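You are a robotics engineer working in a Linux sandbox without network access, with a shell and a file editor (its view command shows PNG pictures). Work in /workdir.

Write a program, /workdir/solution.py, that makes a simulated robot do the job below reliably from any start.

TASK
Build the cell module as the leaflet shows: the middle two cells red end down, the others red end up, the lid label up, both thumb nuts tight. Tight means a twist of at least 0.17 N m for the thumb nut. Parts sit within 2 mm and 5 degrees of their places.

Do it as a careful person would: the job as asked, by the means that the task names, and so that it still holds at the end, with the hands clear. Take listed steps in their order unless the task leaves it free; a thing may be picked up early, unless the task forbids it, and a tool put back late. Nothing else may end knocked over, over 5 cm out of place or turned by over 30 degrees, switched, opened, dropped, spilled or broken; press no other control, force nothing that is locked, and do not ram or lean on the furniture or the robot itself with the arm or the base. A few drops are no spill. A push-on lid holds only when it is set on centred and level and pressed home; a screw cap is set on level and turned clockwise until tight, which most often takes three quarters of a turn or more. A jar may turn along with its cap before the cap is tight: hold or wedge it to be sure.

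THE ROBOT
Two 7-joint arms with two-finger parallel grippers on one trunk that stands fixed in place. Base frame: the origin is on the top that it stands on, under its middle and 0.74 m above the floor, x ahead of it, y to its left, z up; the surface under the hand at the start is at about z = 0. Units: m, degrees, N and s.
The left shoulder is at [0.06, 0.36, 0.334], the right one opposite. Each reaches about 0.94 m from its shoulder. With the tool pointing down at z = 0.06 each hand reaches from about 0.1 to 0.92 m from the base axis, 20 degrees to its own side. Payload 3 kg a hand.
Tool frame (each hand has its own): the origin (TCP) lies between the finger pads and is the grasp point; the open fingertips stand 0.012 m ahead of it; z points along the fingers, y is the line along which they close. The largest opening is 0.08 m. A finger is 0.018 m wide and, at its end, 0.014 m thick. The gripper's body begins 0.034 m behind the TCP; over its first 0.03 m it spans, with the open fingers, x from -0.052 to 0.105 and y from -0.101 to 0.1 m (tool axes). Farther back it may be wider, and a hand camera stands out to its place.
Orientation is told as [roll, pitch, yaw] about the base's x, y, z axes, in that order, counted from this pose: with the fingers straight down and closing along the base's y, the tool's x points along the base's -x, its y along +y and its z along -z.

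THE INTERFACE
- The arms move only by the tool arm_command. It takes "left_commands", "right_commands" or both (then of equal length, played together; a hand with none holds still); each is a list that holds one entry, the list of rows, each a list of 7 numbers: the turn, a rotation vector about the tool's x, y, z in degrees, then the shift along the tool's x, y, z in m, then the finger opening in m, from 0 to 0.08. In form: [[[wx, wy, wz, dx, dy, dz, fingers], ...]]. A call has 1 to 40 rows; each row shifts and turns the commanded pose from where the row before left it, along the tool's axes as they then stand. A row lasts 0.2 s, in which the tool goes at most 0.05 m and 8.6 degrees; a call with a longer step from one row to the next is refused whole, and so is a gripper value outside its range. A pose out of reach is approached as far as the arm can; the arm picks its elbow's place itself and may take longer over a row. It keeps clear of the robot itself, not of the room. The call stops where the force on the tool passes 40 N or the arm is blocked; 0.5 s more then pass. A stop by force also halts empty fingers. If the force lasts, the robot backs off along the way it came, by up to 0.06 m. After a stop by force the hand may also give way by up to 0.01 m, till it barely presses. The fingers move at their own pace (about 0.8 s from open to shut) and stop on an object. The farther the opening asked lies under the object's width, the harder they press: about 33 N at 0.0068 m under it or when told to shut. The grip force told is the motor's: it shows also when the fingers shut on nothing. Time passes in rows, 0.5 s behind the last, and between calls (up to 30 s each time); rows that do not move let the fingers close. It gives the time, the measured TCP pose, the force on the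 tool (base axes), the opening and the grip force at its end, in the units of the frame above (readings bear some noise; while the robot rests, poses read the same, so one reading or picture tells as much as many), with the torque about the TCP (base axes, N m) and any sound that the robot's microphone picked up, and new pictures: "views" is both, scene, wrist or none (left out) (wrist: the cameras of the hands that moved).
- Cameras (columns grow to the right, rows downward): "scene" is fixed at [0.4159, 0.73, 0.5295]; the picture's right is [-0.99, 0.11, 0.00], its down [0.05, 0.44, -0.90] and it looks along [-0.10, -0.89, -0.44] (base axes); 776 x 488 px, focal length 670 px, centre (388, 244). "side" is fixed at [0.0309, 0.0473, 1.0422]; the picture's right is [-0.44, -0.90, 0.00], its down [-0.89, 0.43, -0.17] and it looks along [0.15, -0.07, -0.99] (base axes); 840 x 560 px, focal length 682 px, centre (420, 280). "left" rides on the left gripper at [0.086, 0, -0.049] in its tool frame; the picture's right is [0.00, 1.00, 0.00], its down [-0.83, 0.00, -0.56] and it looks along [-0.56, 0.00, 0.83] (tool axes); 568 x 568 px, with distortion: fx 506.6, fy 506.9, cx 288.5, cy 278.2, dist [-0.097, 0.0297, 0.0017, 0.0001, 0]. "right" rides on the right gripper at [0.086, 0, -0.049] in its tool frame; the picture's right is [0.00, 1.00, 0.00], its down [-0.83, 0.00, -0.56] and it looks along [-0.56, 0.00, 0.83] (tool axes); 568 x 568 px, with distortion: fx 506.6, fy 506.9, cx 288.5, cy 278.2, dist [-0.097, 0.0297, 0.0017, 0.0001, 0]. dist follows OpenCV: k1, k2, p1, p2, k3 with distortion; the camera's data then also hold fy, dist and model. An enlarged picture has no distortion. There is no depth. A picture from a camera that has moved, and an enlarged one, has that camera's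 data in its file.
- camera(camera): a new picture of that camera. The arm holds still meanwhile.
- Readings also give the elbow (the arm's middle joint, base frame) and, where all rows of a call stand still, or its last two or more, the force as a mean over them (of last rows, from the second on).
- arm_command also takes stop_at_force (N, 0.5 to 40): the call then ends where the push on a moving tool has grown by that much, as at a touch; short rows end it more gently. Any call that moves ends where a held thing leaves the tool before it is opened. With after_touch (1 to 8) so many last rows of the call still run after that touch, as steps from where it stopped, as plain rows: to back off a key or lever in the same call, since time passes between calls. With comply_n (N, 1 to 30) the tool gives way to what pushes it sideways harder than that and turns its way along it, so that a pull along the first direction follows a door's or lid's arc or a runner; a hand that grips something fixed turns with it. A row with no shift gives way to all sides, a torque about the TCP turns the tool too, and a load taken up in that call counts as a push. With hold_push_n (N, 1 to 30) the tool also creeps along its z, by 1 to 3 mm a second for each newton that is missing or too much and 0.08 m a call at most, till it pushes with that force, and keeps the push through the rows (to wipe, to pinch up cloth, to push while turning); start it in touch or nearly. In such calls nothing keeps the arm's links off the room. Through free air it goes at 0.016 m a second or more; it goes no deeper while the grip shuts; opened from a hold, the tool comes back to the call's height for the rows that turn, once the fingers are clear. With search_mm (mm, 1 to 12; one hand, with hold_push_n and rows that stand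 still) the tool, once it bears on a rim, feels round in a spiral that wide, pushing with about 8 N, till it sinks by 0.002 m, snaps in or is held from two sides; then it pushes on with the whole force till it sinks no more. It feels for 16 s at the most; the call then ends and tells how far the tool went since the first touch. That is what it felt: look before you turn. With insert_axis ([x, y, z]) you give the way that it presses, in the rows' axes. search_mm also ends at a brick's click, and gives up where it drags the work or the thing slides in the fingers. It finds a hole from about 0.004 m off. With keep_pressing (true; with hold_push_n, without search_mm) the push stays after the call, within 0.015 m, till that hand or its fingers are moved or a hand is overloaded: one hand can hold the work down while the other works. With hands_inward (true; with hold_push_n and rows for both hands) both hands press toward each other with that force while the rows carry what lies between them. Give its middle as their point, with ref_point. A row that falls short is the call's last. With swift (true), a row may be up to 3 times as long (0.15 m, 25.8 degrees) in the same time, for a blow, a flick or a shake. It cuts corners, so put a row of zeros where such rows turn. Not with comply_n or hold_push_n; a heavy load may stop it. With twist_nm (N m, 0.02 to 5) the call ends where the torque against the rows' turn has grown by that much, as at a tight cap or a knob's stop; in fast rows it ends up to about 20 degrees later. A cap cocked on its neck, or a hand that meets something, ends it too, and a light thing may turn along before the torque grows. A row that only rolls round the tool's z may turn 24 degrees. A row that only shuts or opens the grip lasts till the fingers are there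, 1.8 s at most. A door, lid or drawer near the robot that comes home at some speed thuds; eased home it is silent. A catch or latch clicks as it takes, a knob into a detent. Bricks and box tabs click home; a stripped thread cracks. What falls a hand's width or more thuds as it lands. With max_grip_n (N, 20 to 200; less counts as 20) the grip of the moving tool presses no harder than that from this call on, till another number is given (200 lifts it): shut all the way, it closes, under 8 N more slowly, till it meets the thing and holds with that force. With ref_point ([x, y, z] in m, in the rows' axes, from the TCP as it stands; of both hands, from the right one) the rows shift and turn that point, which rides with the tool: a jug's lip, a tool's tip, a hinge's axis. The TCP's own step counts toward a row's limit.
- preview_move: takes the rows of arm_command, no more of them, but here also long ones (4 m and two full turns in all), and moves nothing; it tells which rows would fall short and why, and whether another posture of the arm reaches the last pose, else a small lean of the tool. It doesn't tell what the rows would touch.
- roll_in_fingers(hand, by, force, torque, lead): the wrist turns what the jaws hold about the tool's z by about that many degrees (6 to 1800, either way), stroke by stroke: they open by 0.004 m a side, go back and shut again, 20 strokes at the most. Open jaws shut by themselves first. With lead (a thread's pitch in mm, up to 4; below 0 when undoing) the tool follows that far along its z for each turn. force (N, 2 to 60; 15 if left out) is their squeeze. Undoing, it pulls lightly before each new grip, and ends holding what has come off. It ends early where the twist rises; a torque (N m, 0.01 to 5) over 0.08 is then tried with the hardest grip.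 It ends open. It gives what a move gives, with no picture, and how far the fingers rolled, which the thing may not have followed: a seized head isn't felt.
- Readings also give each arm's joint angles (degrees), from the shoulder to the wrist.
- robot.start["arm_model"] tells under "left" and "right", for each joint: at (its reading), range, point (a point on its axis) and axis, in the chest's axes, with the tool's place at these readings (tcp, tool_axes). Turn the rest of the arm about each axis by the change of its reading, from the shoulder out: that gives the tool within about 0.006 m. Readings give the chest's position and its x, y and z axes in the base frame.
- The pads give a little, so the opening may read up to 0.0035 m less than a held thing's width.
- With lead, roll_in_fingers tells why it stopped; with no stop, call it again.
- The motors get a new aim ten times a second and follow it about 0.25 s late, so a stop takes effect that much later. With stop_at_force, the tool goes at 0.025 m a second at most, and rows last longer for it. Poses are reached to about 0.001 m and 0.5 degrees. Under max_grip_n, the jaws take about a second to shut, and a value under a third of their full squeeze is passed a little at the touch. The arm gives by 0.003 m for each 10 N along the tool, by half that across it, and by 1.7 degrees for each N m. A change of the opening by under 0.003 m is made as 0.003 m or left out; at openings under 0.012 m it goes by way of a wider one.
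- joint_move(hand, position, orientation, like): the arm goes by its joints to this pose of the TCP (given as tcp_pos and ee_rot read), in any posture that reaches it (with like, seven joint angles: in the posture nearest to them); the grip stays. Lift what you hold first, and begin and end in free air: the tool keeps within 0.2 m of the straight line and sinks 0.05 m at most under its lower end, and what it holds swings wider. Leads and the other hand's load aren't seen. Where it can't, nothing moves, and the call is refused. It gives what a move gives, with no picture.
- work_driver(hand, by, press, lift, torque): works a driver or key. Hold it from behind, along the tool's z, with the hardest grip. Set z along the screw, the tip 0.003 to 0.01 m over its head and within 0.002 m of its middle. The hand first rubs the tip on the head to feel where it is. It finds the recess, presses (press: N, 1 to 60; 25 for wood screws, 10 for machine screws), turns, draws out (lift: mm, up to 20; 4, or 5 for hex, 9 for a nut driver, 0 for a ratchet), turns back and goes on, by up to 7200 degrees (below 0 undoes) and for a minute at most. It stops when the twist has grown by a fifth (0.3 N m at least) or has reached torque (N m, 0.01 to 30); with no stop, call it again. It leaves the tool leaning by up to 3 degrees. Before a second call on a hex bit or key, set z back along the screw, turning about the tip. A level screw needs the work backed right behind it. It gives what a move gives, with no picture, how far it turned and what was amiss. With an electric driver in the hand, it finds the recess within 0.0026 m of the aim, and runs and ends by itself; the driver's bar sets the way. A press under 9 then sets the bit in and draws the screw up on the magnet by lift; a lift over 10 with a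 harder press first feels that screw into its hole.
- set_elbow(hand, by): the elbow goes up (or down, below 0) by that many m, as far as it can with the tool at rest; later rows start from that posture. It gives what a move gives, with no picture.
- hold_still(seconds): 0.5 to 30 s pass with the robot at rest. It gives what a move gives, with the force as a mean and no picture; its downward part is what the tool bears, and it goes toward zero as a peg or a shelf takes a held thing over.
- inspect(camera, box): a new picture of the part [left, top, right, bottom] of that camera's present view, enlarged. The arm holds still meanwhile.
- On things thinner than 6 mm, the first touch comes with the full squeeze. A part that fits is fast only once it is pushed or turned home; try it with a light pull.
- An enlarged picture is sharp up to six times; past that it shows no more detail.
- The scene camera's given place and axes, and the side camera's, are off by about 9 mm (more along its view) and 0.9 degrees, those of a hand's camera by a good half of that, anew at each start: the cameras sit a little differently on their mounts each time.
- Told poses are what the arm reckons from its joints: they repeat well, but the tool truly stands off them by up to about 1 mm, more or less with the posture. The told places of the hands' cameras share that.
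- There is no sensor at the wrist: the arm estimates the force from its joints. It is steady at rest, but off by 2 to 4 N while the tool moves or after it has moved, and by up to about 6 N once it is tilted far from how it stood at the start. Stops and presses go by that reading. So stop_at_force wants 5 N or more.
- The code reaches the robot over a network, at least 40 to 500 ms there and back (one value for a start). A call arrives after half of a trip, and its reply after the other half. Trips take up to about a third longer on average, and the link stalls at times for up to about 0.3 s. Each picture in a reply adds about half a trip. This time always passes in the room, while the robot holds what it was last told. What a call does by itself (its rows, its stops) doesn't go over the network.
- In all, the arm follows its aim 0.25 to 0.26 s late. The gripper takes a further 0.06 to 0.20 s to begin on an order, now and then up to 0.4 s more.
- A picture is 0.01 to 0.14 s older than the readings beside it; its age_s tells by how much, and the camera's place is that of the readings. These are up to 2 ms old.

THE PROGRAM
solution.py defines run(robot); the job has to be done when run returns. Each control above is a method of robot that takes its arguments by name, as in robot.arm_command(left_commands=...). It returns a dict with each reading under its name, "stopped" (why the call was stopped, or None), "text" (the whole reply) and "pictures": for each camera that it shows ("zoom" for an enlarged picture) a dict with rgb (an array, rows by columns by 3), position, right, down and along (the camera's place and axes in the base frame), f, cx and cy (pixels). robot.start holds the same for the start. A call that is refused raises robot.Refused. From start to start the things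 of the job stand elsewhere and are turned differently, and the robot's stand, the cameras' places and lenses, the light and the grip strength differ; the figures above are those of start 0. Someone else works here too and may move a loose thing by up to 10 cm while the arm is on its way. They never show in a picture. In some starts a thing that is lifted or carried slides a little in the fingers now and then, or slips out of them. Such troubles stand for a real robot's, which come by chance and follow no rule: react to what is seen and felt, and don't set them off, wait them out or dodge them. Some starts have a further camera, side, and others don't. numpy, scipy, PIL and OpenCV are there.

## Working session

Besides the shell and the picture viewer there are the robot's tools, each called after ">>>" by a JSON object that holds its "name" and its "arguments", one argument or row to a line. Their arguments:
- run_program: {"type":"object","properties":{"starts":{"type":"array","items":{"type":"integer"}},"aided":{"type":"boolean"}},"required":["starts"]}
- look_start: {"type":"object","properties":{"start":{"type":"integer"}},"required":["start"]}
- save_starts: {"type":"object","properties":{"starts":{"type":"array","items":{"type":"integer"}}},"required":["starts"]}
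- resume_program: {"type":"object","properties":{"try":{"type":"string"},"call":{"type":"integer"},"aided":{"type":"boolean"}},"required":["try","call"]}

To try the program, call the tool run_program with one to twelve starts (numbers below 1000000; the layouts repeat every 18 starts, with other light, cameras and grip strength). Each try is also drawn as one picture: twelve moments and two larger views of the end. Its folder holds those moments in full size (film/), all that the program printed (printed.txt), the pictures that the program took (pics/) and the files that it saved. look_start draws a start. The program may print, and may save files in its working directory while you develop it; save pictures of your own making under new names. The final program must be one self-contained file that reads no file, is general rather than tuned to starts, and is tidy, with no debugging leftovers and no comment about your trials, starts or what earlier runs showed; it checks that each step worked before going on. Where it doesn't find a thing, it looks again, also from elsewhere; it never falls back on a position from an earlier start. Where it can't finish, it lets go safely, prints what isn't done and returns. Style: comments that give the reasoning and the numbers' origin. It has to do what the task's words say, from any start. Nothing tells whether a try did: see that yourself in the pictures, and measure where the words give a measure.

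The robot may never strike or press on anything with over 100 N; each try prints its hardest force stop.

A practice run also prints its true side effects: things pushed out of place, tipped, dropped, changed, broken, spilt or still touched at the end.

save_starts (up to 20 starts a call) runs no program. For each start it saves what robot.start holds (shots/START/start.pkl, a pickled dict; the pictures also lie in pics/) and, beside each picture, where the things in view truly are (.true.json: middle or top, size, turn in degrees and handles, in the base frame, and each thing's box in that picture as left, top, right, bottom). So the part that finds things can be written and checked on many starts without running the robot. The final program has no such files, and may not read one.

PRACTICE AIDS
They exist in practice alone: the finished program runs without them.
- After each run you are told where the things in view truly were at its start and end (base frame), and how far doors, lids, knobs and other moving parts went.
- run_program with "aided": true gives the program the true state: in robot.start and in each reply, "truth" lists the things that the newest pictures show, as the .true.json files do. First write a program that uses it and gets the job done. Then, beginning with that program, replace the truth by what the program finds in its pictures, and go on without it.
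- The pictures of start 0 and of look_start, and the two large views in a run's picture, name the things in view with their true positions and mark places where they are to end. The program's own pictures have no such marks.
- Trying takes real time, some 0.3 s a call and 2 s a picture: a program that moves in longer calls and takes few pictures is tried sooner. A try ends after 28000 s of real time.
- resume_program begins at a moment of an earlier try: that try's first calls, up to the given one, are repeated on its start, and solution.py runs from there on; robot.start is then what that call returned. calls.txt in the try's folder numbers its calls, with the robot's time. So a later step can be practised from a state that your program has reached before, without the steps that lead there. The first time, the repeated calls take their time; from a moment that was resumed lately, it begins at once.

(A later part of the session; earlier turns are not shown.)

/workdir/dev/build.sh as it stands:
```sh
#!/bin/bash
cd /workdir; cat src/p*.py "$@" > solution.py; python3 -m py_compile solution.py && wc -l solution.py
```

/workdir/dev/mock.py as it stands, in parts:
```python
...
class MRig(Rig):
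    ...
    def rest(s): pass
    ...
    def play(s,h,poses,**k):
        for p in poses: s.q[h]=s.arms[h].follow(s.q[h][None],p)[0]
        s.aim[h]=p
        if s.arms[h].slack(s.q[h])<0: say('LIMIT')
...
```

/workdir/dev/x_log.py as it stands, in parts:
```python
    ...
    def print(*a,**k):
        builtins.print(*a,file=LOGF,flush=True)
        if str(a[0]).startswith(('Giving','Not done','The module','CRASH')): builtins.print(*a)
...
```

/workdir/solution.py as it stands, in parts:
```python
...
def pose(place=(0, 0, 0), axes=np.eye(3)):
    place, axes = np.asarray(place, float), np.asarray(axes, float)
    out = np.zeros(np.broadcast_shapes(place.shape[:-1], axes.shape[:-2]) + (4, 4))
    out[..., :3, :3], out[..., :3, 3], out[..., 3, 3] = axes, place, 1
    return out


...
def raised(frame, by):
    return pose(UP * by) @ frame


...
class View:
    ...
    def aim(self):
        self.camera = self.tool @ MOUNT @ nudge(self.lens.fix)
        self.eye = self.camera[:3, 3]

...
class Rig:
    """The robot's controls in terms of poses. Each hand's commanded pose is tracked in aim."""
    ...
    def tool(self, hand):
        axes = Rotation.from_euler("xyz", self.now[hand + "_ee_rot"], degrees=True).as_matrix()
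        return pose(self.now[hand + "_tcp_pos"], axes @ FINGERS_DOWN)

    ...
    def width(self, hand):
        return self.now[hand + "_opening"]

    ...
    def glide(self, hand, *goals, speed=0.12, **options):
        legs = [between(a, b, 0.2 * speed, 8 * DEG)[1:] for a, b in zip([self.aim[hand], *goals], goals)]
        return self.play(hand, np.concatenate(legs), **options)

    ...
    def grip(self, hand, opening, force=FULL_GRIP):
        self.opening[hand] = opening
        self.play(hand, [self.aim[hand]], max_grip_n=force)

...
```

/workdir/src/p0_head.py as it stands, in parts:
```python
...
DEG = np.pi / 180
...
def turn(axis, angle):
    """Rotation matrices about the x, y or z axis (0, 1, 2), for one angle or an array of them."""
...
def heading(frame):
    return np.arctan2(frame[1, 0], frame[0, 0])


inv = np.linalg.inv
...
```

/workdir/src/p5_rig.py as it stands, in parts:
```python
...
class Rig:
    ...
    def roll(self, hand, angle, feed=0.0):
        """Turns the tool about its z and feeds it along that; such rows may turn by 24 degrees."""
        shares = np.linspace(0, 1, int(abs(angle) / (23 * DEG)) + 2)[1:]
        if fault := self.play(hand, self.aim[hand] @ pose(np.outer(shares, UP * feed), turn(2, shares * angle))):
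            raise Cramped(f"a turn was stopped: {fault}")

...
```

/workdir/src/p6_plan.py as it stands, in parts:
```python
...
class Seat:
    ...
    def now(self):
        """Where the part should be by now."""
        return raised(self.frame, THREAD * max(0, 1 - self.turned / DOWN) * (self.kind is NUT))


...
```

>>> {"name": "run_program", "arguments": {
  "starts": [79,73,24,60],
  "aided": true
}}

```text
start 79: the program ran to its end; ended at 2466 s after 1597 calls; force stops 0; side effects: none; picture: runs/035_start79/film.png
truly, at the start (base frame, m): cell case middle [0.185, -0.081, 0.051], turned -38.0 degrees; battery cell middle [0.098, 0.019, 0.035], turned -82.0 degrees; battery cell middle [0.287, 0.032, 0.041], turned -89.0 degrees; battery cell middle [0.336, 0.083, 0.041], turned -89.0 degrees; battery cell middle [0.288, -0.018, 0.041], turned -89.0 degrees; battery cell middle [0.337, 0.033, 0.041], turned -89.0 degrees; battery cell middle [0.331, -0.087, 0.035], turned -69.0 degrees; contact plate middle [0.163, -0.219, 0.004], turned -23.0 degrees; module lid middle [0.227, -0.378, 0.006], turned 105.0 degrees; thumb nut middle [0.281, -0.092, 0.007], turned 82.0 degrees; thumb nut middle [0.343, -0.152, 0.007], turned 108.0 degrees; leaflet middle [0.559, -0.225, 0.133], turned -83.0 degrees
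truly, at the end (base frame, m): cell case middle [0.271, -0.117, 0.051], turned -168.0 degrees; battery cell middle [0.293, -0.099, 0.039], turned 96.0 degrees; battery cell middle [0.243, -0.11, 0.039], turned 149.0 degrees; battery cell middle [0.268, -0.105, 0.039], turned 135.0 degrees; battery cell middle [0.273, -0.129, 0.039], turned -106.0 degrees; battery cell middle [0.298, -0.124, 0.039], turned -166.0 degrees; battery cell middle [0.249, -0.134, 0.039], turned 153.0 degrees; contact plate middle [0.271, -0.116, 0.078], turned -168.0 degrees; module lid middle [0.271, -0.116, 0.088], turned 12.0 degrees; thumb nut middle [0.223, -0.127, 0.1], turned -64.0 degrees; thumb nut middle [0.319, -0.107, 0.1], turned -145.0 degrees
nut 1 left grip 42 again: +2 +5 +5
nut 2 left grip 42 again: +0 +1 +0
 T 0.06 -47>-46(0.3) -46>-45(0.6) -46>-46(0.7) -46>-45(0.6)
 T 0.1 -47>-47(0.2) -47>-46(0.1) -46>-46(0.8) -46>-45(0.1)
 T 0.14 -47>-46(0.6) -46>-45(1.2) -46>-45(0.2) -46>-45(0.8)
 T 0.18 -48>-44(4.0) -46>-45(0.8) -48>-44(4.0) -46>-7(42.0)
 T 0.22 -46>-31(15.2) -46>-21(26.1) -48>-46(1.3) -46>-43(3.4)
 T 0.26 -47>-38(9.8) -47>-42(4.9) -47>-45(3.1) -47>-26(22.4)
 T 0.3 -46>-27(20.0) -46>-11(37.8) -48>-7(43.6) -46>-42(4.9)
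 limit 20 grip 21 from -46: -23 -22 -21 -20 -20 -19 -18 -19 -18 -18 -17 -17 -17
 limit 23 grip 20 from -47: -24 -23 -22 -22 -21 -20 -20 -20 -20 -19 -18 -18
 limit 26 grip 24 from -48: -21 -15 -11 -11 -11 -10
 limit 200 grip 42 from -47: -12 -2 -2
The module is built and both nuts are tight.

start 73: the program ran to its end; ended at 2014 s after 1491 calls; force stops 0; side effects: none; picture: runs/035_start73/film.png
truly, at the start (base frame, m): cell case middle [0.233, 0.02, 0.051], turned 60.0 degrees; battery cell middle [0.179, 0.402, 0.035], turned 109.0 degrees; battery cell middle [0.149, 0.227, 0.041], turned -91.0 degrees; battery cell middle [0.201, 0.276, 0.041], turned -91.0 degrees; battery cell middle [0.148, 0.177, 0.041], turned -91.0 degrees; battery cell middle [0.199, 0.226, 0.041], turned -91.0 degrees; battery cell middle [0.318, 0.165, 0.035], turned 133.0 degrees; contact plate middle [0.127, -0.189, 0.004], turned 92.0 degrees; module lid middle [0.266, -0.123, 0.006], turned -72.0 degrees; thumb nut middle [0.357, 0.102, 0.007], turned 99.0 degrees; thumb nut middle [0.391, 0.018, 0.007], turned 173.0 degrees; leaflet middle [0.558, 0.022, 0.133], turned -95.0 degrees
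truly, at the end (base frame, m): cell case middle [0.214, 0.055, 0.051], turned -3.0 degrees; battery cell middle [0.239, 0.041, 0.039], turned -13.0 degrees; battery cell middle [0.19, 0.069, 0.039], turned -49.0 degrees; battery cell middle [0.215, 0.068, 0.039], turned 88.0 degrees; battery cell middle [0.214, 0.043, 0.039], turned 178.0 degrees; battery cell middle [0.24, 0.066, 0.039], turned -139.0 degrees; battery cell middle [0.189, 0.044, 0.039], turned 85.0 degrees; contact plate middle [0.214, 0.055, 0.078], turned -4.0 degrees; module lid middle [0.215, 0.055, 0.088], turned 177.0 degrees; thumb nut middle [0.166, 0.058, 0.1], turned 173.0 degrees; thumb nut middle [0.263, 0.053, 0.1], turned -98.0 degrees
cell 2: no free way was found; trying again
cell 2: no free way was found; trying again
cell 2: no free way was found; trying again
cell 2: no free way was found; trying again
cell 2: no free way was found; trying again
cell 2: no free way was found; trying again
cell 2: no free way was found; trying again
the lid: a move was stopped: stopped (left hand): the held thing left the tool; the commanded pose is now the measured one; trying again
nut 1 right grip 39 again: +7 +9 +10
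nut 2 right grip 39 again: +2 +6 +6
 T 0.06 -45>-45(0.4) -45>-44(0.2) -44>-44(0.2) -44>-44(0.3)
 T 0.1 -44>-44(0.7) -44>-43(1.2) -43>-42(0.7) -45>-45(0.3)
 T 0.14 -45>-45(0.8) -45>-44(0.9) -44>-43(1.2) -43>-41(1.7)
 T 0.18 -45>-33(12.5) -44>-28(18.4) -44>-27(19.0) -45>-11(37.7)
 T 0.22 -45>-14(35.1) -45>-39(7.4) -45>-39(7.9) -45>-41(4.2)
 T 0.26 -45>-28(19.3) -45>-14(37.2) -43>-29(20.1) -45>-43(1.7)
 T 0.3 -43>-8(43.8) -44>-24(26.7) -44>-7(47.3)! -44>-30(17.4)
 limit 20 grip 18 from -45: -21 -17 -15 -14 -14 -13 -13 -13 -11 -12 -11 -11 -9
 limit 23 grip 23 from -45: -22 -10 -6 -7 -6 -6 -6
 limit 26 grip 23 from -44: -22 -6 -6 -5 -6 -5 -5 -5 -4 -4
 limit 200 grip 39 from -44: -10 5 8
The module is built and both nuts are tight.

start 24: the program ran to its end; ended at 2075 s after 1886 calls; force stops 0; side effects: none; picture: runs/035_start24/film.png
truly, at the start (base frame, m): cell case middle [0.245, 0.081, 0.051], turned -86.0 degrees; battery cell middle [0.033, 0.161, 0.035], turned 161.0 degrees; battery cell middle [0.228, 0.259, 0.041], turned -92.0 degrees; battery cell middle [0.28, 0.307, 0.041], turned -92.0 degrees; battery cell middle [0.227, 0.209, 0.041], turned -92.0 degrees; battery cell middle [0.278, 0.257, 0.041], turned -92.0 degrees; battery cell middle [0.329, 0.057, 0.035], turned -39.0 degrees; contact plate middle [0.117, -0.201, 0.004], turned 147.0 degrees; module lid middle [0.297, -0.116, 0.006], turned -131.0 degrees; thumb nut middle [0.317, 0.131, 0.007], turned -9.0 degrees; thumb nut middle [0.387, -0.013, 0.007], turned 101.0 degrees; leaflet middle [0.519, -0.081, 0.133], turned -89.0 degrees; cell block middle [0.253, 0.258, 0.012], turned -92.0 degrees
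truly, at the end (base frame, m): cell case middle [0.238, 0.06, 0.051], turned -100.0 degrees; battery cell middle [0.246, 0.033, 0.039], turned 115.0 degrees; battery cell middle [0.254, 0.083, 0.039], turned -146.0 degrees; battery cell middle [0.226, 0.062, 0.039], turned -111.0 degrees; battery cell middle [0.25, 0.058, 0.039], turned -57.0 degrees; battery cell middle [0.221, 0.037, 0.039], turned -146.0 degrees; battery cell middle [0.23, 0.087, 0.039], turned -168.0 degrees; contact plate middle [0.238, 0.061, 0.078], turned -99.0 degrees; module lid middle [0.237, 0.06, 0.088], turned 80.0 degrees; thumb nut middle [0.246, 0.108, 0.1], turned 99.0 degrees; thumb nut middle [0.23, 0.012, 0.1], turned 59.0 degrees
nut 1 right grip 21 again: +0 +1 +1
nut 2 right grip 21 again: +0 +0 +0
 T 0.06 -11>-11(0.3) -13>-13(0.7) -13>-13(0.6) -14>-14(0.2)
 T 0.1 -15>-14(0.6) -15>-15(1.4) -15>-14(0.4) -15>-15(0.5)
 T 0.14 -15>-15(1.0) -15>-15(0.7) -16>-16(4.5) -16>-16(1.0)
 T 0.18 -16>-15(5.6) -16>-16(2.8) -17>-17(1.8) -17>-17(1.4)
 T 0.22 -17>-17(4.5) -17>-17(2.2) -18>-18(1.3) -19>-19(1.7)
 limit 20 grip 21 from -19: -7 -6 -6 -6 -6 -6 -4 -4 -4 -4 -3 -3
 limit 200 grip 21 from -20: -7 -5 -4 -3 -3 -2 -2 -2 -2 -2 -1 -1 -2
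The module is built and both nuts are tight.

start 60: the program ran to its end; ended at 1815 s after 1318 calls; force stops 0; side effects: none; picture: runs/035_start60/film.png
truly, at the start (base frame, m): cell case middle [0.245, 0.082, 0.051], turned -86.0 degrees; battery cell middle [0.033, 0.161, 0.035], turned 161.0 degrees; battery cell middle [0.228, 0.259, 0.041], turned -92.0 degrees; battery cell middle [0.28, 0.307, 0.041], turned -92.0 degrees; battery cell middle [0.227, 0.209, 0.041], turned -92.0 degrees; battery cell middle [0.278, 0.257, 0.041], turned -92.0 degrees; battery cell middle [0.329, 0.057, 0.035], turned -39.0 degrees; contact plate middle [0.117, -0.201, 0.004], turned 147.0 degrees; module lid middle [0.297, -0.116, 0.006], turned -131.0 degrees; thumb nut middle [0.316, 0.131, 0.007], turned -9.0 degrees; thumb nut middle [0.387, -0.013, 0.007], turned 101.0 degrees; leaflet middle [0.519, -0.081, 0.133], turned -89.0 degrees; cell block middle [0.253, 0.258, 0.012], turned -92.0 degrees
truly, at the end (base frame, m): cell case middle [0.257, 0.072, 0.051], turned -149.0 degrees; battery cell middle [0.242, 0.048, 0.039], turned 58.0 degrees; battery cell middle [0.285, 0.075, 0.039], turned 150.0 degrees; battery cell middle [0.263, 0.061, 0.039], turned 159.0 degrees; battery cell middle [0.251, 0.083, 0.039], turned -152.0 degrees; battery cell middle [0.23, 0.07, 0.039], turned 105.0 degrees; battery cell middle [0.272, 0.096, 0.039], turned 142.0 degrees; contact plate middle [0.258, 0.073, 0.078], turned 31.0 degrees; module lid middle [0.258, 0.073, 0.088], turned -149.0 degrees; thumb nut middle [0.299, 0.097, 0.1], turned -107.0 degrees; thumb nut middle [0.215, 0.047, 0.1], turned -1.0 degrees
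nut 1 right grip 22 again: +0 +1 +1
nut 2 right grip 22 again: +0 +0 +0
 T 0.06 -10>-10(0.5) -13>-13(0.4) -28>-29(0.3) -29>-30(0.9)
 T 0.1 -30>-30(1.4) -30>-31(0.9) -31>-32(0.9) -32>-32(0.6)
 T 0.14 -32>-28(7.2) -28>-28(4.2) -28>-28(6.0) -28>-25(9.5)
 T 0.18 -28>-15(23.1) -28>-28(1.8) -28>-15(24.0) -27>-28(6.2)
 T 0.22 -28>-11(47.5)! -15>-16(3.8) -17>-17(2.3) -18>-14(26.8)
 limit 20 grip 22 from -17: -9 -8 -7 -7 -6 -5
 limit 200 grip 22 from -14: -6 -5 -4 -3 -2
The module is built and both nuts are tight.
```

```bash
cd /workdir; tail -14 runs/035_start24/calls.txt | tr '\n' ';'; grep -n "NUT = \|^def over_nut" -A9 solution.py | head -40; cat > dev/x_top.py <<'E'


def run(robot):
    rig=Rig(robot); h='right'; rig.opening[h]=.0314; S=[rig.aim[h]]; off=[None]; r0=[None]
    def cam():
        T=robot.camera(camera=h)['truth']
        c=[t for t in T if t['name']=='module lid']; n=min((t for t in T if t['name']=='thumb nut'),key=lambda t:np.linalg.norm(S[0][:3,3]-t['centre']))
        p=np.array(n['centre'][:2]+[.1125])
        if off[0] is None: off[0]=(S[0][:3,3]-p)*(1,1,0); print('off',off[0],S[0][:3,3]); r0[0]=c[0]['yaw']-n['yaw']
        S[0]=pose(p+off[0],S[0][:3,:3])
        return 'c%.0f r%+.0f'%(c[0]['yaw'],(c[0]['yaw']-n['yaw']-r0[0]+90)%180-90)
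    print(cam())
    rig.glide(h,raised(S[0],.012))
    def stroke(w,push,ang=45):
        rig.glide(h,raised(S[0],.012)); rig.grip(h,w)
        rig.glide(h,raised(S[0],.004),stop_at_force=6); z0=rig.tool(h)[2,3]
        rows=[[0,0,0,0,0,0,w]]*8+[[0,0,ang/5,0,0,0,w]]*5
        r=rig.now=robot.arm_command(right_commands=[rows],hold_push_n=push); rig.aim[h]=rig.tool(h)
        s='z%.1f>%.1f F%.0f w%.1f %s'%(z0*1e3,rig.tool(h)[2,3]*1e3,r['right_ft_force'][2],rig.width(h)*1e3,r['stopped'] or '')
        rig.glide(h,raised(rig.aim[h],.008)); rig.glide(h,raised(S[0],.012)); rig.grip(h,.03)
        return s+cam()
    for push in (15,22,30):
        for w in (0,.012,.017):
            print('push',push,'w',w,*[stroke(w,push) for _ in range(2)],sep=' | ',flush=True)
E
dev/build.sh dev/x_top.py
```

```text
1873 2059.4 s arm_command;1874 2060.4 s arm_command;1875 2061.3 s arm_command;1876 2062.4 s arm_command;1877 2063.4 s arm_command;1878 2064.2 s arm_command;1879 2065.2 s arm_command;1880 2066.3 s hold_still;1881 2066.4 s camera;1882 2066.9 s camera;1883 2068.0 s arm_command;1884 2069.1 s hold_still;1885 2072.0 s joint_move;1886 2074.9 s joint_move;1359:def over_nut(case, seat, yaw):
1360-    """The fingertips stay 5.5 mm above the lid, and have 7.5 mm of the nut's wheel when that is down."""
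1361-    return tool_pose((case.frame @ seat.frame)[:3, 3] + UP * 0.0175, yaw)
1362-
1363-
1364-NO_LOAD = Thing(NUT, pose((0, 0, -0.02)))      # stands in for a load where there is none: it adds no size
1365-
1366-
1367-def descent(tool, load=NO_LOAD):
1368-    """Tool poses straight down to this one, from where hand and load clear all clutter by 1 cm."""
2343 solution.py
```

>>> {"name": "resume_program", "arguments": {
  "try": "035_start24",
  "call": 1882,
  "aided": true
}}

```text
start 24: the program ran to its end; ended at 2243 s after 146 calls; force stops 21, the hardest at 41 N; side effects: none; picture: runs/036_start24/film.png
truly, at the start (base frame, m): cell case middle [0.245, 0.081, 0.051], turned -86.0 degrees; battery cell middle [0.033, 0.161, 0.035], turned 161.0 degrees; battery cell middle [0.228, 0.259, 0.041], turned -92.0 degrees; battery cell middle [0.28, 0.307, 0.041], turned -92.0 degrees; battery cell middle [0.227, 0.209, 0.041], turned -92.0 degrees; battery cell middle [0.278, 0.257, 0.041], turned -92.0 degrees; battery cell middle [0.329, 0.057, 0.035], turned -39.0 degrees; contact plate middle [0.117, -0.201, 0.004], turned 147.0 degrees; module lid middle [0.297, -0.116, 0.006], turned -131.0 degrees; thumb nut middle [0.317, 0.131, 0.007], turned -9.0 degrees; thumb nut middle [0.387, -0.013, 0.007], turned 101.0 degrees; leaflet middle [0.519, -0.081, 0.133], turned -89.0 degrees; cell block middle [0.253, 0.258, 0.012], turned -92.0 degrees
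truly, at the end (base frame, m): cell case middle [0.234, 0.042, 0.051], turned -95.0 degrees; battery cell middle [0.244, 0.016, 0.039], turned 120.0 degrees; battery cell middle [0.248, 0.066, 0.039], turned -141.0 degrees; battery cell middle [0.221, 0.043, 0.039], turned -106.0 degrees; battery cell middle [0.246, 0.041, 0.039], turned -52.0 degrees; battery cell middle [0.219, 0.018, 0.039], turned -141.0 degrees; battery cell middle [0.223, 0.068, 0.039], turned -163.0 degrees; contact plate middle [0.234, 0.042, 0.078], turned -94.0 degrees; module lid middle [0.233, 0.042, 0.088], turned 85.0 degrees; thumb nut middle [0.238, 0.091, 0.1], turned 104.0 degrees; thumb nut middle [0.23, -0.007, 0.1], turned 49.0 degrees; cell block middle [0.253, 0.257, 0.012], turned -92.0 degrees; leaflet middle [0.519, -0.081, 0.133], turned -89.0 degrees
off [ 0.0047  0.0009 -0.    ] [0.2347 0.0129 0.1115]
c80 r+0
push | 15 | w | 0 | z118.9>118.6 F14 w0.0 c81 r+4 | z118.7>118.6 F14 w0.0 c81 r+7
push | 15 | w | 0.012 | z118.7>118.6 F14 w11.2 c81 r+7 | z119.1>118.6 F15 w12.1 c81 r+9
push | 15 | w | 0.017 | z118.8>118.7 F13 w17.4 c80 r+8 | z118.8>118.7 F16 w17.4 c80 r+8
push | 22 | w | 0 | z118.9>119.1 F0 w0.9 stopped in row 12 (right hand): the force on the tool passed its limit at 40 N (the readings are from after the stop); the commanded pose is now the measured onec80 r+8 | z119.0>118.8 F-0 w0.0 stopped in row 13 (right hand): the force on the tool passed its limit at 40 N (the readings are from after the stop); the commanded pose is now the measured onec80 r+11
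push | 22 | w | 0.012 | z118.7>118.7 F0 w12.1 stopped in row 12 (right hand): the force on the tool passed its limit at 40 N (the readings are from after the stop); the commanded pose is now the measured onec80 r+12 | z118.7>118.8 F20 w12.7 c80 r+13
push | 22 | w | 0.017 | z115.2>105.8 F1 w24.2 stopped in row 10 (right hand): the force on the tool passed its limit at 40 N (the readings are from after the stop); the commanded pose is now the measured onec85 r+13 | z118.7>118.5 F18 w17.4 c85 r+13
push | 30 | w | 0 | z119.0>119.3 F-0 w0.0 stopped in row 12 (right hand): the force on the tool passed its limit at 40 N (the readings are from after the stop); the commanded pose is now the measured onec85 r+15 | z118.8>118.8 F-1 w0.0 stopped in row 10 (right hand): the force on the tool passed its limit at 40 N (the readings are from after the stop); the commanded pose is now the measured onec85 r+15
push | 30 | w | 0.012 | z118.9>118.9 F1 w12.1 stopped in row 11 (right hand): the force on the tool passed its limit at 40 N (the readings are from after the stop); the commanded pose is now the measured onec85 r+15 | z118.8>118.8 F-0 w12.1 stopped in row 4 (right hand): the force on the tool passed its limit at 41 N (the readings are from after the stop); the commanded pose is now the measured onec85 r+15
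push | 30 | w | 0.017 | z118.7>118.6 F2 w17.0 stopped in row 10 (right hand): the force on the tool passed its limit at 40 N (the readings are from after the stop); the commanded pose is now the measured onec85 r+15 | z119.0>118.7 F23 w17.7 c85 r+15
```

```bash
cd /workdir; awk '/^class X/{p=1} p' runs/019_start24/solution.py | cut -c1-220 | head -60; tail -22 runs/019_start24/solution.py | cut -c1-220; grep -n "^NUT\b\|^NUT =" -A6 solution.py | head
```

```text
class X:
    def __init__(s,robot,h):
        s.r=robot; s.rig=Rig(robot); s.h=h; s.rig.opening[h]=.0314
    def cam(s):
        r=s.r.camera(camera=s.h); p=r['pictures'][s.h]; T=r['truth']
        c=[t for t in T if t['name']=='cell case']; n=[t for t in T if t['name']=='thumb nut' and .09<t['centre'][2]<.11]
        s.txt='case %s rel %s'%(c and (c[0]['yaw'],c[0]['centre'][:2]),[(c[0]['yaw']-t['yaw'])%360 for t in n] if c else [t['yaw'] for t in n])
        return np.arctan2(p['right'][1],p['right'][0])/DEG
    def tz(s,n=4):
        out=[s.rig.twist(s.h)]
        for _ in range(n): s.rig.rest(); out.append(s.rig.twist(s.h))
        return np.array(out)
    def open(s,label,op=.0314):
        rig,h=s.rig,s.h
        a=s.tz(); w=rig.width(h); z=rig.tool(h)[2,3]; F=rig.now[h+'_ft_force']; y=s.cam(); rig.grip(h,op); b=s.tz(); y2=s.cam()
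        print(label,'w %.1f z %.1f'%(w*1e3,z*1e3),np.round(F),np.round(100*(a-b.mean())).astype(int),'sd %.3f'%b.std(),'spring %.2f'%(y-y2),s.txt,flush=True)
def extra(t): return [l for l in t.split('\n') if not l.startswith(('left','right','chest','clock','head','stops so far'))]
def run(robot):
    x=X(robot,'right'); rig=x.rig; h='right'; S=rig.aim[h]
    rig.grip(h,0); rig.roll(h,150*DEG); rig.grip(h,.0314); rig.roll(h,-150*DEG)
    for closed,t in ((0,.1),(1,.2)):
        out=[]
        for k in range(24):
            if closed: rig.grip(h,0)
            stop=rig.play(h,rig.aim[h]@pose(axes=turn(2,np.arange(1,5)*8*DEG)),twist_nm=t)
            out.append('%.0f%s'%(t*100,'S' if stop else '-')); t=max(.02,t+(.02 if stop else -.02))
            if closed: rig.grip(h,.0314)
            rig.glide(h,S)
        x.cam(); print(closed,' '.join(out),x.txt)
        return np.arctan2(p['right'][1],p['right'][0])/DEG
    def tz(s,n=4):
        out=[s.rig.twist(s.h)]
        for _ in range(n): s.rig.rest(); out.append(s.rig.twist(s.h))
        return np.array(out)
    def open(s,label,op=.0314):
        rig,h=s.rig,s.h
        a=s.tz(); w=rig.width(h); z=rig.tool(h)[2,3]; F=rig.now[h+'_ft_force']; y=s.cam(); rig.grip(h,op); b=s.tz(); y2=s.cam()
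        print(label,'w %.1f z %.1f'%(w*1e3,z*1e3),np.round(F),np.round(100*(a-b.mean())).astype(int),'sd %.3f'%b.std(),'spring %.2f'%(y-y2),s.txt,flush=True)
def extra(t): return [l for l in t.split('\n') if not l.startswith(('left','right','chest','clock','head','stops so far'))]
def run(robot):
    x=X(robot,'right'); rig=x.rig; h='right'; S=rig.aim[h]
    rig.grip(h,0); rig.roll(h,150*DEG); rig.grip(h,.0314); rig.roll(h,-150*DEG)
    for closed,t in ((0,.1),(1,.2)):
        out=[]
        for k in range(24):
            if closed: rig.grip(h,0)
            stop=rig.play(h,rig.aim[h]@pose(axes=turn(2,np.arange(1,5)*8*DEG)),twist_nm=t)
            out.append('%.0f%s'%(t*100,'S' if stop else '-')); t=max(.02,t+(.02 if stop else -.02))
            if closed: rig.grip(h,.0314)
            rig.glide(h,S)
        x.cam(); print(closed,' '.join(out),x.txt)
```

```bash
cd /workdir; cat > dev/x_common.py <<'E'


def extra(t): return [l for l in t.split('\n') if not l.startswith(('left','right','chest','clock','head','stops so far'))]
class X:
    def __init__(s,robot,h):
        s.r=robot; s.rig=Rig(robot); s.h=h; s.rig.opening[h]=.0314; s.S=s.rig.aim[h]; s.r0=None; s.a=0
    def cam(s):
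        T=s.r.camera(camera=s.h)['truth']
        c=[t for t in T if t['name']=='module lid']; n=min((t for t in T if t['name']=='thumb nut'),key=lambda t:np.linalg.norm(s.S[:3,3]-t['centre']))
        s.S=pose(n['centre'][:2]+[.1115],s.S[:3,:3]); r=c[0]['yaw']-n['yaw']
        if s.r0 is not None: s.a+=(r-s.r0+180)%360-180
        s.r0=r
        return 'c%.0f r%+.0f'%(c[0]['yaw'],s.a)
    def home(s,dz=0): s.rig.glide(s.h,raised(s.S,dz))
    def top(s,depth,ang,w=0,step=9,back=False,**k):
        rig,h=s.rig,s.h
        s.home(.012); rig.grip(h,w)
        if back: rig.roll(h,ang*DEG)
        rig.glide(h,raised(rig.aim[h],.0073-.012-depth),speed=.02); F=rig.now[h+'_ft_force'][2]
        n=max(1,round(ang/step)); f=rig.play(h,rig.aim[h]@pose(axes=turn(2,np.arange(1,n+1)*(-1 if back else 1)*ang/n*DEG)),**k)
        o='F%.0f>%.0f%s '%(F,rig.now[h+'_ft_force'][2],(' FS' if '40 N' in f else ' S') if f else '')
        rig.glide(h,raised(rig.aim[h],.006+depth)); s.home(.012); rig.grip(h,.0314); s.stop=f
        return o+s.cam()
E
cat > dev/x_e1.py <<'E'
def run(robot):
    x=X(robot,'right'); rig=x.rig; h='right'; print(x.cam()); x.home()
    def stair(label,closed,t,step,n,count=14):
        out=[]
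        for k in range(count):
            if closed: rig.grip(h,0)
            stop=rig.play(h,rig.aim[h]@pose(axes=turn(2,np.arange(1,n+1)*step*DEG)),twist_nm=t)
            out.append('%.0f%s'%(t*100,'S' if stop else '-')); t=max(.02,t+(.02 if stop else -.02))
            if closed==2: rig.roll(h,-heading(inv(x.S)@rig.aim[h]))
            if closed: rig.grip(h,.0314)
            if closed==1: x.cam()
            x.home()
        print(label,step,' '.join(out),x.cam(),flush=True)
    stair('open',0,.06,8,4); stair('open',0,.06,1.2,12); stair('open',0,.06,20,2)
    stair('tight',1,.2,8,4); stair('tight',1,.2,20,2)
    for T in (.12,.17,.22):
        r=robot.roll_in_fingers(hand=h,by=90,force=60,torque=T,lead=1); rig.now=r; rig.aim[h]=rig.tool(h); rig.opening[h]=.0314
        print('roll',T,extra(r['text']),x.cam()); x.home()
    print('undo',*[x.top(.006,60,back=True) for _ in range(4)],sep=' | '); x.home()
    stair('loose',2,.1,8,4); stair('loose',2,.1,1.2,12); stair('loose',2,.1,20,2)
E
dev/build.sh dev/x_common.py dev/x_e1.py
```

```text
2362 solution.py
```

>>> {"name": "resume_program", "arguments": {
  "try": "035_start24",
  "call": 1882,
  "aided": true
}}

```text
start 24: the program crashed; ended at 2655 s after 487 calls; force stops 4, the hardest at 40 N; side effects: bm nut1 is still touched; picture: runs/037_start24/film.png
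truly, at the start (base frame, m): cell case middle [0.245, 0.081, 0.051], turned -86.0 degrees; battery cell middle [0.033, 0.161, 0.035], turned 161.0 degrees; battery cell middle [0.228, 0.259, 0.041], turned -92.0 degrees; battery cell middle [0.28, 0.307, 0.041], turned -92.0 degrees; battery cell middle [0.227, 0.209, 0.041], turned -92.0 degrees; battery cell middle [0.278, 0.257, 0.041], turned -92.0 degrees; battery cell middle [0.329, 0.057, 0.035], turned -39.0 degrees; contact plate middle [0.117, -0.201, 0.004], turned 147.0 degrees; module lid middle [0.297, -0.116, 0.006], turned -131.0 degrees; thumb nut middle [0.317, 0.131, 0.007], turned -9.0 degrees; thumb nut middle [0.387, -0.013, 0.007], turned 101.0 degrees; leaflet middle [0.519, -0.081, 0.133], turned -89.0 degrees; cell block middle [0.253, 0.258, 0.012], turned -92.0 degrees
truly, at the end (base frame, m): cell case middle [0.22, 0.042, 0.051], turned -112.0 degrees; module lid middle [0.219, 0.042, 0.088], turned 69.0 degrees; thumb nut middle [0.238, 0.087, 0.1], turned 88.0 degrees; thumb nut middle [0.202, -0.004, 0.1], turned 89.0 degrees; cell block middle [0.253, 0.257, 0.012], turned -92.0 degrees; leaflet middle [0.519, -0.081, 0.133], turned -89.0 degrees
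c80 r+0
open 8 6- 4S 6- 4S 6S 8- 6S 8- 6- 4S 6S 8S 10- 8S c80 r+0
open 1.2 6S 8S 10- 8S 10S 12- 10- 8- 6S 8S 10- 8- 6- 4S c80 r+0
open 20 6- 4- 2S 4S 6S 8- 6S 8S 10- 8- 6- 4- 2S 4S c80 r+0
tight 8 20S 22- 20- 18S 20- 18S 20- 18S 20S 22S 24- 22- 20S 22- c78 r-3
tight 20 20S 22- 20- 18S 20- 18S 20S 22- 20- 18S 20S 22- 20S 22- c73 r-2
roll 0.12 ['fingers rolled: 0.0', 'strokes: 2', 'stopped: the twist at the wrist rose to the torque asked for'] c73 r-2
roll 0.17 ['fingers rolled: 16.0', 'strokes: 2', 'stopped: the twist at the wrist rose to the torque asked for'] c72 r-3
roll 0.22 ['fingers rolled: 90.0', 'strokes: 2'] c72 r-2
undo | F1>0 c72 r-2 | F1>-0 c72 r-2 | F-0>1 c72 r-2 | F-2>-0 c72 r-2
loose 8 10S 12S 14S 16S 18S 20S 22- 20S 22S 24- 22- 20S 22- 20S c73 r-63
loose 1.2 10S 12S 14- 12S 14S 16S 18- 16- 14- 12S 14- 12S 14S 16S c72 r-64
Traceback (most recent call last):
  File "solution.py", line 2362, in run
    stair('loose',2,.1,8,4); stair('loose',2,.1,1.2,12); stair('loose',2,.1,20,2)
                                                         ~~~~~^^^^^^^^^^^^^^^^^^^
  File "solution.py", line 2351, in stair
    if closed==2: rig.roll(h,-heading(inv(x.S)@rig.aim[h]))
                  ~~~~~~~~^^^^^^^^^^^^^^^^^^^^^^^^^^^^^^^^^
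  File "solution.py", line 1209, in roll
    raise Cramped(f"a turn was stopped: {fault}")
<run_path>.Cramped: a turn was stopped: stopped in row 2 (right hand): the held thing left the tool; the commanded pose is now the measured one
```

```bash
cd /workdir; cat > dev/x_e2.py <<'E'
def run(robot):
    x=X(robot,'right'); rig=x.rig; h='right'; print(x.cam()); x.home(.012)
    rig.grip(h,0); rig.rest(); F0=rig.now[h+'_ft_force'][2]; out=[]
    for k in range(9):
        rig.glide(h,raised(x.S,.009-k*.001)); out.append('%.1f:%.1f/%.0f'%(rig.aim[h][2,3]*1e3,rig.tool(h)[2,3]*1e3,rig.now[h+'_ft_force'][2]-F0))
        if rig.now[h+'_ft_force'][2]-F0>28: break
    print(*out); x.home(.012)
    def stroke(F,w,ang,step,**k):
        x.home(.012); rig.grip(h,w); x.home(.0075)
        for _ in range(6):
            f=rig.now[h+'_ft_force'][2]-F0
            if f>F-1.5: break
            rig.glide(h,raised(rig.aim[h],-min(.002,(F-f)*.00025)))
        d=rig.tool(h)[2,3]-rig.aim[h][2,3]; f=rig.now[h+'_ft_force'][2]-F0
        s=rig.play(h,rig.aim[h]@pose(axes=turn(2,np.arange(1,round(ang/step)+1)*step*DEG)),**k); x.stop=s
        o='d%.1f F%.0f>%.0f%s '%(d*1e3,f,rig.now[h+'_ft_force'][2]-F0,(' FS' if '40 N' in s else ' S') if s else '')
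        rig.glide(h,raised(rig.aim[h],.003+d)); x.home(.012); rig.grip(h,.03)
        return o+x.cam()
    for F in (12,18,24,30):
        for w,step in ((0,8),(0,20),(.012,8),(.012,20)):
            print(F,w,step,*[stroke(F,w,40,step) for _ in range(2)],sep=' | ',flush=True)
        t=.2; out=[]
        for k in range(10):
            stroke(F,.012,32,8,twist_nm=t); out.append('%.0f%s'%(t*100,'S' if x.stop else '-')); t+=.03 if x.stop else -.03
        print('  stair',*out,x.cam())
E
dev/build.sh dev/x_common.py dev/x_e2.py
```

```text
2367 solution.py
```

>>> {"name": "resume_program", "arguments": {
  "try": "035_start24",
  "call": 1882,
  "aided": true
}}

```text
start 24: the program ran to its end; ended at 2868 s after 909 calls; force stops 45, the hardest at 48 N; side effects: none; picture: runs/038_start24/film.png
truly, at the start (base frame, m): cell case middle [0.245, 0.081, 0.051], turned -86.0 degrees; battery cell middle [0.033, 0.161, 0.035], turned 161.0 degrees; battery cell middle [0.228, 0.259, 0.041], turned -92.0 degrees; battery cell middle [0.28, 0.307, 0.041], turned -92.0 degrees; battery cell middle [0.227, 0.209, 0.041], turned -92.0 degrees; battery cell middle [0.278, 0.257, 0.041], turned -92.0 degrees; battery cell middle [0.329, 0.057, 0.035], turned -39.0 degrees; contact plate middle [0.117, -0.201, 0.004], turned 147.0 degrees; module lid middle [0.297, -0.116, 0.006], turned -131.0 degrees; thumb nut middle [0.317, 0.131, 0.007], turned -9.0 degrees; thumb nut middle [0.387, -0.013, 0.007], turned 101.0 degrees; leaflet middle [0.519, -0.081, 0.133], turned -89.0 degrees; cell block middle [0.253, 0.258, 0.012], turned -92.0 degrees
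truly, at the end (base frame, m): cell case middle [0.25, 0.088, 0.051], turned -97.0 degrees; contact plate middle [0.25, 0.088, 0.078], turned -97.0 degrees; module lid middle [0.25, 0.087, 0.088], turned 83.0 degrees; thumb nut middle [0.256, 0.136, 0.1], turned 102.0 degrees; thumb nut middle [0.244, 0.039, 0.1], turned 35.0 degrees; cell block middle [0.253, 0.257, 0.012], turned -92.0 degrees; leaflet middle [0.519, -0.081, 0.133], turned -89.0 degrees
c80 r+0
120.5:120.1/-0 119.5:119.1/-0 118.5:118.8/2 117.5:118.8/8 116.5:118.8/12 115.5:118.8/16 114.5:118.8/20 113.5:118.7/25 112.5:118.8/27
12 | 0 | 8 | d3.0 F13>6 FS c80 r+2 | d3.2 F13>15 c80 r+5
12 | 0 | 20 | d2.9 F12>0 FS c80 r+6 | d2.6 F13>0 FS c80 r+9
12 | 0.012 | 8 | d3.2 F12>11 c80 r+10 | d3.0 F11>11 c80 r+11
12 | 0.012 | 20 | d4.1 F14>1 FS c81 r+15 | d3.1 F11>10 c81 r+15
  stair 20- 17- 14- 11S 14S 17S 20S 23- 20- 17S c81 r+17
18 | 0 | 8 | d4.9 F17>0 FS c81 r+17 | d6.0 F18>20 c81 r+18
18 | 0 | 20 | d5.9 F20>2 FS c81 r+18 | d3.9 F17>6 FS c81 r+19
18 | 0.012 | 8 | d4.6 F18>16 c81 r+20 | d5.8 F20>17 c81 r+20
18 | 0.012 | 20 | d5.6 F19>-1 S c81 r+22 | d5.9 F19>0 FS c81 r+22
  stair 20S 23S 26- 23- 20- 17- 14S 17- 14S 17S c81 r+23
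24 | 0 | 8 | d7.6 F24>-1 FS c81 r+23 | d8.2 F25>4 FS c81 r+23
24 | 0 | 20 | d7.8 F24>0 FS c81 r+23 | d7.5 F24>19 FS c81 r+23
24 | 0.012 | 8 | d8.2 F24>-0 FS c81 r+24 | d8.2 F24>-0 FS c81 r+24
24 | 0.012 | 20 | d7.7 F24>0 FS c81 r+24 | d6.9 F23>6 FS c81 r+24
  stair 20S 23S 26S 29S 32- 29S 32S 35S 38S 41S c82 r+26
30 | 0 | 8 | d9.9 F30>-0 FS c82 r+26 | d9.7 F31>6 S c82 r+26
30 | 0 | 20 | d9.5 F27>2 FS c82 r+26 | d9.1 F31>0 FS c82 r+26
30 | 0.012 | 8 | d9.6 F30>1 FS c82 r+26 | d9.8 F30>5 FS c82 r+26
30 | 0.012 | 20 | d9.6 F27>0 FS c82 r+26 | d9.6 F30>0 FS c82 r+26
  stair 20S 23S 26S 29S 32S 35S 38- 35S 38S 41S c83 r+27
```

```bash
cd /workdir; cat > dev/x_e3.py <<'E'
def run(robot):
    x=X(robot,'right'); rig=x.rig; h='right'; print(x.cam())
    for _ in range(2):
        x.home(.003); rig.grip(h,0); rig.rest(); F0=rig.now[h+'_ft_force'][2]; out=[]
        for k in range(1,13):
            x.home(.003-k*.001); out.append('%.1f/%.0f'%(rig.tool(h)[2,3]*1e3,rig.now[h+'_ft_force'][2]-F0))
            if rig.tool(h)[2,3]<.1075: break
        rig.grip(h,.0314); print('g%.1f'%0,*out,x.cam())
    def pads(ang,press=0,n=1):
        o=[]
        for _ in range(n):
            x.home()
            if ang<0: rig.roll(h,-ang*DEG)
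            rig.grip(h,0)
            if press: rig.glide(h,raised(rig.aim[h],-press))
            rig.roll(h,ang*DEG); rig.grip(h,.0314); x.home(); o.append(x.cam())
        return ' '.join(o)
    print('pads',pads(40,.001,3))
    o=[]
    for k in range(6):
        x.home(); rig.grip(h,.036); rig.opening[h]=0
        rig.play(h,rig.aim[h]@pose(axes=turn(2,np.arange(1,7)*10*DEG))); rig.grip(h,.0314); x.home(); o.append(x.cam())
    print('close while turning',*o)
    x.home(.012); rig.rest(); F0=rig.now[h+'_ft_force'][2]
    def stroke(F,w,ang,step,**k):
        x.home(.012); rig.grip(h,w); x.home(.0075)
        for _ in range(6):
            f=rig.now[h+'_ft_force'][2]-F0
            if f>F-1: break
            rig.glide(h,raised(rig.aim[h],-min(.002,(F-f)*.00022)))
        d=rig.tool(h)[2,3]-rig.aim[h][2,3]; f=rig.now[h+'_ft_force'][2]-F0
        s=rig.play(h,rig.aim[h]@pose(axes=turn(2,np.arange(1,round(ang/step)+1)*step*DEG)),**k); x.stop=s
        o='d%.1f F%.0f%s '%(d*1e3,f,(' FS' if '40 N' in s else ' S') if s else '')
        rig.glide(h,raised(rig.aim[h],.003+d)); x.home(.012); rig.grip(h,.03)
        return o+x.cam()[3:]
    for F,w,step in ((4,.012,8),(7,.012,3),(7,.012,8),(10,.012,3),(10,.012,8),(14,.012,3),(20,.012,1.5),(20,.012,3)):
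        print(F,w,step,*[stroke(F,w,42,step) for _ in range(4)],sep=' | ',flush=True)
    print('undo',pads(-40,.001,4))
E
dev/build.sh dev/x_common.py dev/x_e3.py
```

```text
2380 solution.py
```

>>> {"name": "resume_program", "arguments": {
  "try": "035_start24",
  "call": 1882,
  "aided": true
}}

```text
start 24: the program ran to its end; ended at 2587 s after 487 calls; force stops 3, the hardest at 45 N; side effects: none; picture: runs/039_start24/film.png
truly, at the start (base frame, m): cell case middle [0.245, 0.081, 0.051], turned -86.0 degrees; battery cell middle [0.033, 0.161, 0.035], turned 161.0 degrees; battery cell middle [0.228, 0.259, 0.041], turned -92.0 degrees; battery cell middle [0.28, 0.307, 0.041], turned -92.0 degrees; battery cell middle [0.227, 0.209, 0.041], turned -92.0 degrees; battery cell middle [0.278, 0.257, 0.041], turned -92.0 degrees; battery cell middle [0.329, 0.057, 0.035], turned -39.0 degrees; contact plate middle [0.117, -0.201, 0.004], turned 147.0 degrees; module lid middle [0.297, -0.116, 0.006], turned -131.0 degrees; thumb nut middle [0.317, 0.131, 0.007], turned -9.0 degrees; thumb nut middle [0.387, -0.013, 0.007], turned 101.0 degrees; leaflet middle [0.519, -0.081, 0.133], turned -89.0 degrees; cell block middle [0.253, 0.258, 0.012], turned -92.0 degrees
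truly, at the end (base frame, m): cell case middle [0.239, 0.071, 0.051], turned -106.0 degrees; module lid middle [0.239, 0.071, 0.088], turned 74.0 degrees; thumb nut middle [0.253, 0.118, 0.1], turned 93.0 degrees; thumb nut middle [0.226, 0.024, 0.1], turned 39.0 degrees; cell block middle [0.253, 0.257, 0.012], turned -92.0 degrees; leaflet middle [0.519, -0.081, 0.133], turned -89.0 degrees
c80 r+0
g0.0 113.7/4 113.6/8 113.6/8 112.8/10 112.7/17 112.7/17 112.6/20 112.5/24 112.5/27 112.4/31 112.3/36 112.7/4 c80 r+0
g0.0 113.2/0 113.1/4 113.0/8 112.6/11 112.5/15 112.4/19 112.4/19 112.3/23 112.5/27 112.4/30 112.3/34 112.7/5 c80 r+1
pads c80 r+1 c79 r+1 c78 r+1
close while turning c78 r+2 c78 r+2 c78 r+3 c78 r+3 c78 r+3 c78 r+4
4 | 0.012 | 8 | d1.2 F7  r+5 | d0.6 F4  r+5 | d0.9 F3  r+5 | d1.1 F7  r+7
7 | 0.012 | 3 | d1.4 F7  r+7 | d2.4 F10  r+7 | d2.3 F10  r+8 | d1.4 F6  r+8
7 | 0.012 | 8 | d2.0 F6  r+8 | d2.1 F10  r+10 | d2.1 F9  r+10 | d2.2 F9  r+11
10 | 0.012 | 3 | d3.2 F11  r+12 | d2.6 F9  r+12 | d2.7 F9  r+12 | d3.3 F12  r+12
10 | 0.012 | 8 | d3.2 F12  r+13 | d3.4 F12 FS  r+13 | d3.5 F12  r+14 | d-0.5 F11  r+14
14 | 0.012 | 3 | d4.0 F14  r+14 | d4.3 F14  r+14 | d4.4 F14  r+15 | d4.8 F15  r+14
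20 | 0.012 | 1.5 | d6.4 F19  r+14 | d6.6 F20  r+14 | d6.1 F20  r+14 | d6.9 F19  r+14
20 | 0.012 | 3 | d6.4 F20  r+15 | d6.6 F20  r+15 | d6.6 F19  r+15 | d7.0 F20  r+14
undo c75 r+15 c75 r+15 c75 r+15 c74 r+14
```

```bash
cd /workdir; cat > dev/x_e4.py <<'E'
def run(robot):
    x=X(robot,'right'); rig=x.rig; h='right'; print(x.cam())
    x.home(-.0005); rig.grip(h,0); rig.rest(); F0=rig.now[h+'_ft_force'][2]; out=[]
    for k in range(1,12):
        x.home(-.0005-k*.001); out.append('%.1f/%.0f'%(rig.tool(h)[2,3]*1e3,rig.now[h+'_ft_force'][2]-F0))
        if rig.tool(h)[2,3]<.1068 or rig.now[h+'_ft_force'][2]-F0>28: break
    x.home(-.003); rig.grip(h,.0314); print(*out,x.cam())
    x.home(.012); rig.rest(); F0=rig.now[h+'_ft_force'][2]
    def stroke(F,w,ang,step,**k):
        x.home(.012); rig.grip(h,w); x.home(.0085)
        if F: rig.glide(h,raised(x.S,.0073-F*.0003),speed=.005)
        d=rig.tool(h)[2,3]-rig.aim[h][2,3]; f=rig.now[h+'_ft_force'][2]-F0
        s=rig.play(h,rig.aim[h]@pose(axes=turn(2,np.arange(1,round(ang/step)+1)*step*DEG)),**k); x.stop=s and ('F' if '40 N' in s else 'S') or '-'
        o='d%.1f F%.0f%s '%(d*1e3,f,x.stop)
        rig.glide(h,raised(rig.aim[h],.003+max(d,0))); x.home(.012)
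        return o+x.cam()[3:]
    for F in (0,8,14,20,26,31):
        if F: print(F,*[stroke(F,.014,42,3) for _ in range(3)],sep=' | ',flush=True)
        t=.06+F*.008; out=[]
        for k in range(10):
            stroke(F,.014,30,3,twist_nm=t); out.append('%.0f%s'%(t*100,x.stop)); t=max(.02,t+{'S':.03,'-':-.03,'F':0}[x.stop])
        print('  stair',*out,x.cam())
E
dev/build.sh dev/x_common.py dev/x_e4.py
```

```text
2364 solution.py
```

>>> {"name": "resume_program", "arguments": {
  "try": "035_start24",
  "call": 1882,
  "aided": true
}}

```text
start 24: the program ran to its end; ended at 2786 s after 612 calls; force stops 1, the hardest at 40 N; side effects: none; picture: runs/040_start24/film.png
truly, at the start (base frame, m): cell case middle [0.245, 0.081, 0.051], turned -86.0 degrees; battery cell middle [0.033, 0.161, 0.035], turned 161.0 degrees; battery cell middle [0.228, 0.259, 0.041], turned -92.0 degrees; battery cell middle [0.28, 0.307, 0.041], turned -92.0 degrees; battery cell middle [0.227, 0.209, 0.041], turned -92.0 degrees; battery cell middle [0.278, 0.257, 0.041], turned -92.0 degrees; battery cell middle [0.329, 0.057, 0.035], turned -39.0 degrees; contact plate middle [0.117, -0.201, 0.004], turned 147.0 degrees; module lid middle [0.297, -0.116, 0.006], turned -131.0 degrees; thumb nut middle [0.317, 0.131, 0.007], turned -9.0 degrees; thumb nut middle [0.387, -0.013, 0.007], turned 101.0 degrees; leaflet middle [0.519, -0.081, 0.133], turned -89.0 degrees; cell block middle [0.253, 0.258, 0.012], turned -92.0 degrees
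truly, at the end (base frame, m): cell case middle [0.244, 0.068, 0.051], turned -117.0 degrees; module lid middle [0.243, 0.068, 0.088], turned 64.0 degrees; thumb nut middle [0.265, 0.112, 0.1], turned 82.0 degrees; thumb nut middle [0.222, 0.024, 0.1], turned 33.0 degrees; cell block middle [0.253, 0.257, 0.012], turned -92.0 degrees; leaflet middle [0.519, -0.081, 0.133], turned -89.0 degrees
c80 r+0
110.2/4 110.2/7 109.2/8 109.2/8 108.6/10 107.1/11 106.6/12 c80 r+0
  stair 6- 3S 6- 3- 2S 5S 8- 5- 2S 5- c80 r+0
8 | d2.4 F6-  r+0 | d2.5 F8-  r+0 | d2.2 F8-  r+0
  stair 12- 9- 6S 9S 12- 9S 12- 9- 6S 9S c80 r+1
14 | d4.2 F13-  r+1 | d4.2 F14-  r+1 | d3.9 F14-  r+2
  stair 17S 20S 23- 20S 23- 20- 17- 14S 17- 14S c79 r+2
20 | d5.9 F20-  r+3 | d5.9 F17-  r+2 | d5.9 F18-  r+4
  stair 22S 25- 22- 19S 22S 25- 22- 19S 22- 19- c76 r+5
26 | d7.6 F24-  r+5 | d7.8 F25-  r+5 | d7.6 F24-  r+7
  stair 27- 24S 27S 30- 27S 30- 27- 24S 27S 30- c70 r+8
31 | d9.2 F28-  r+8 | d9.3 F27F  r+8 | d9.3 F26-  r+9
  stair 31S 34S 37- 34S 37- 34- 31- 28S 31S 34- c64 r+10
```

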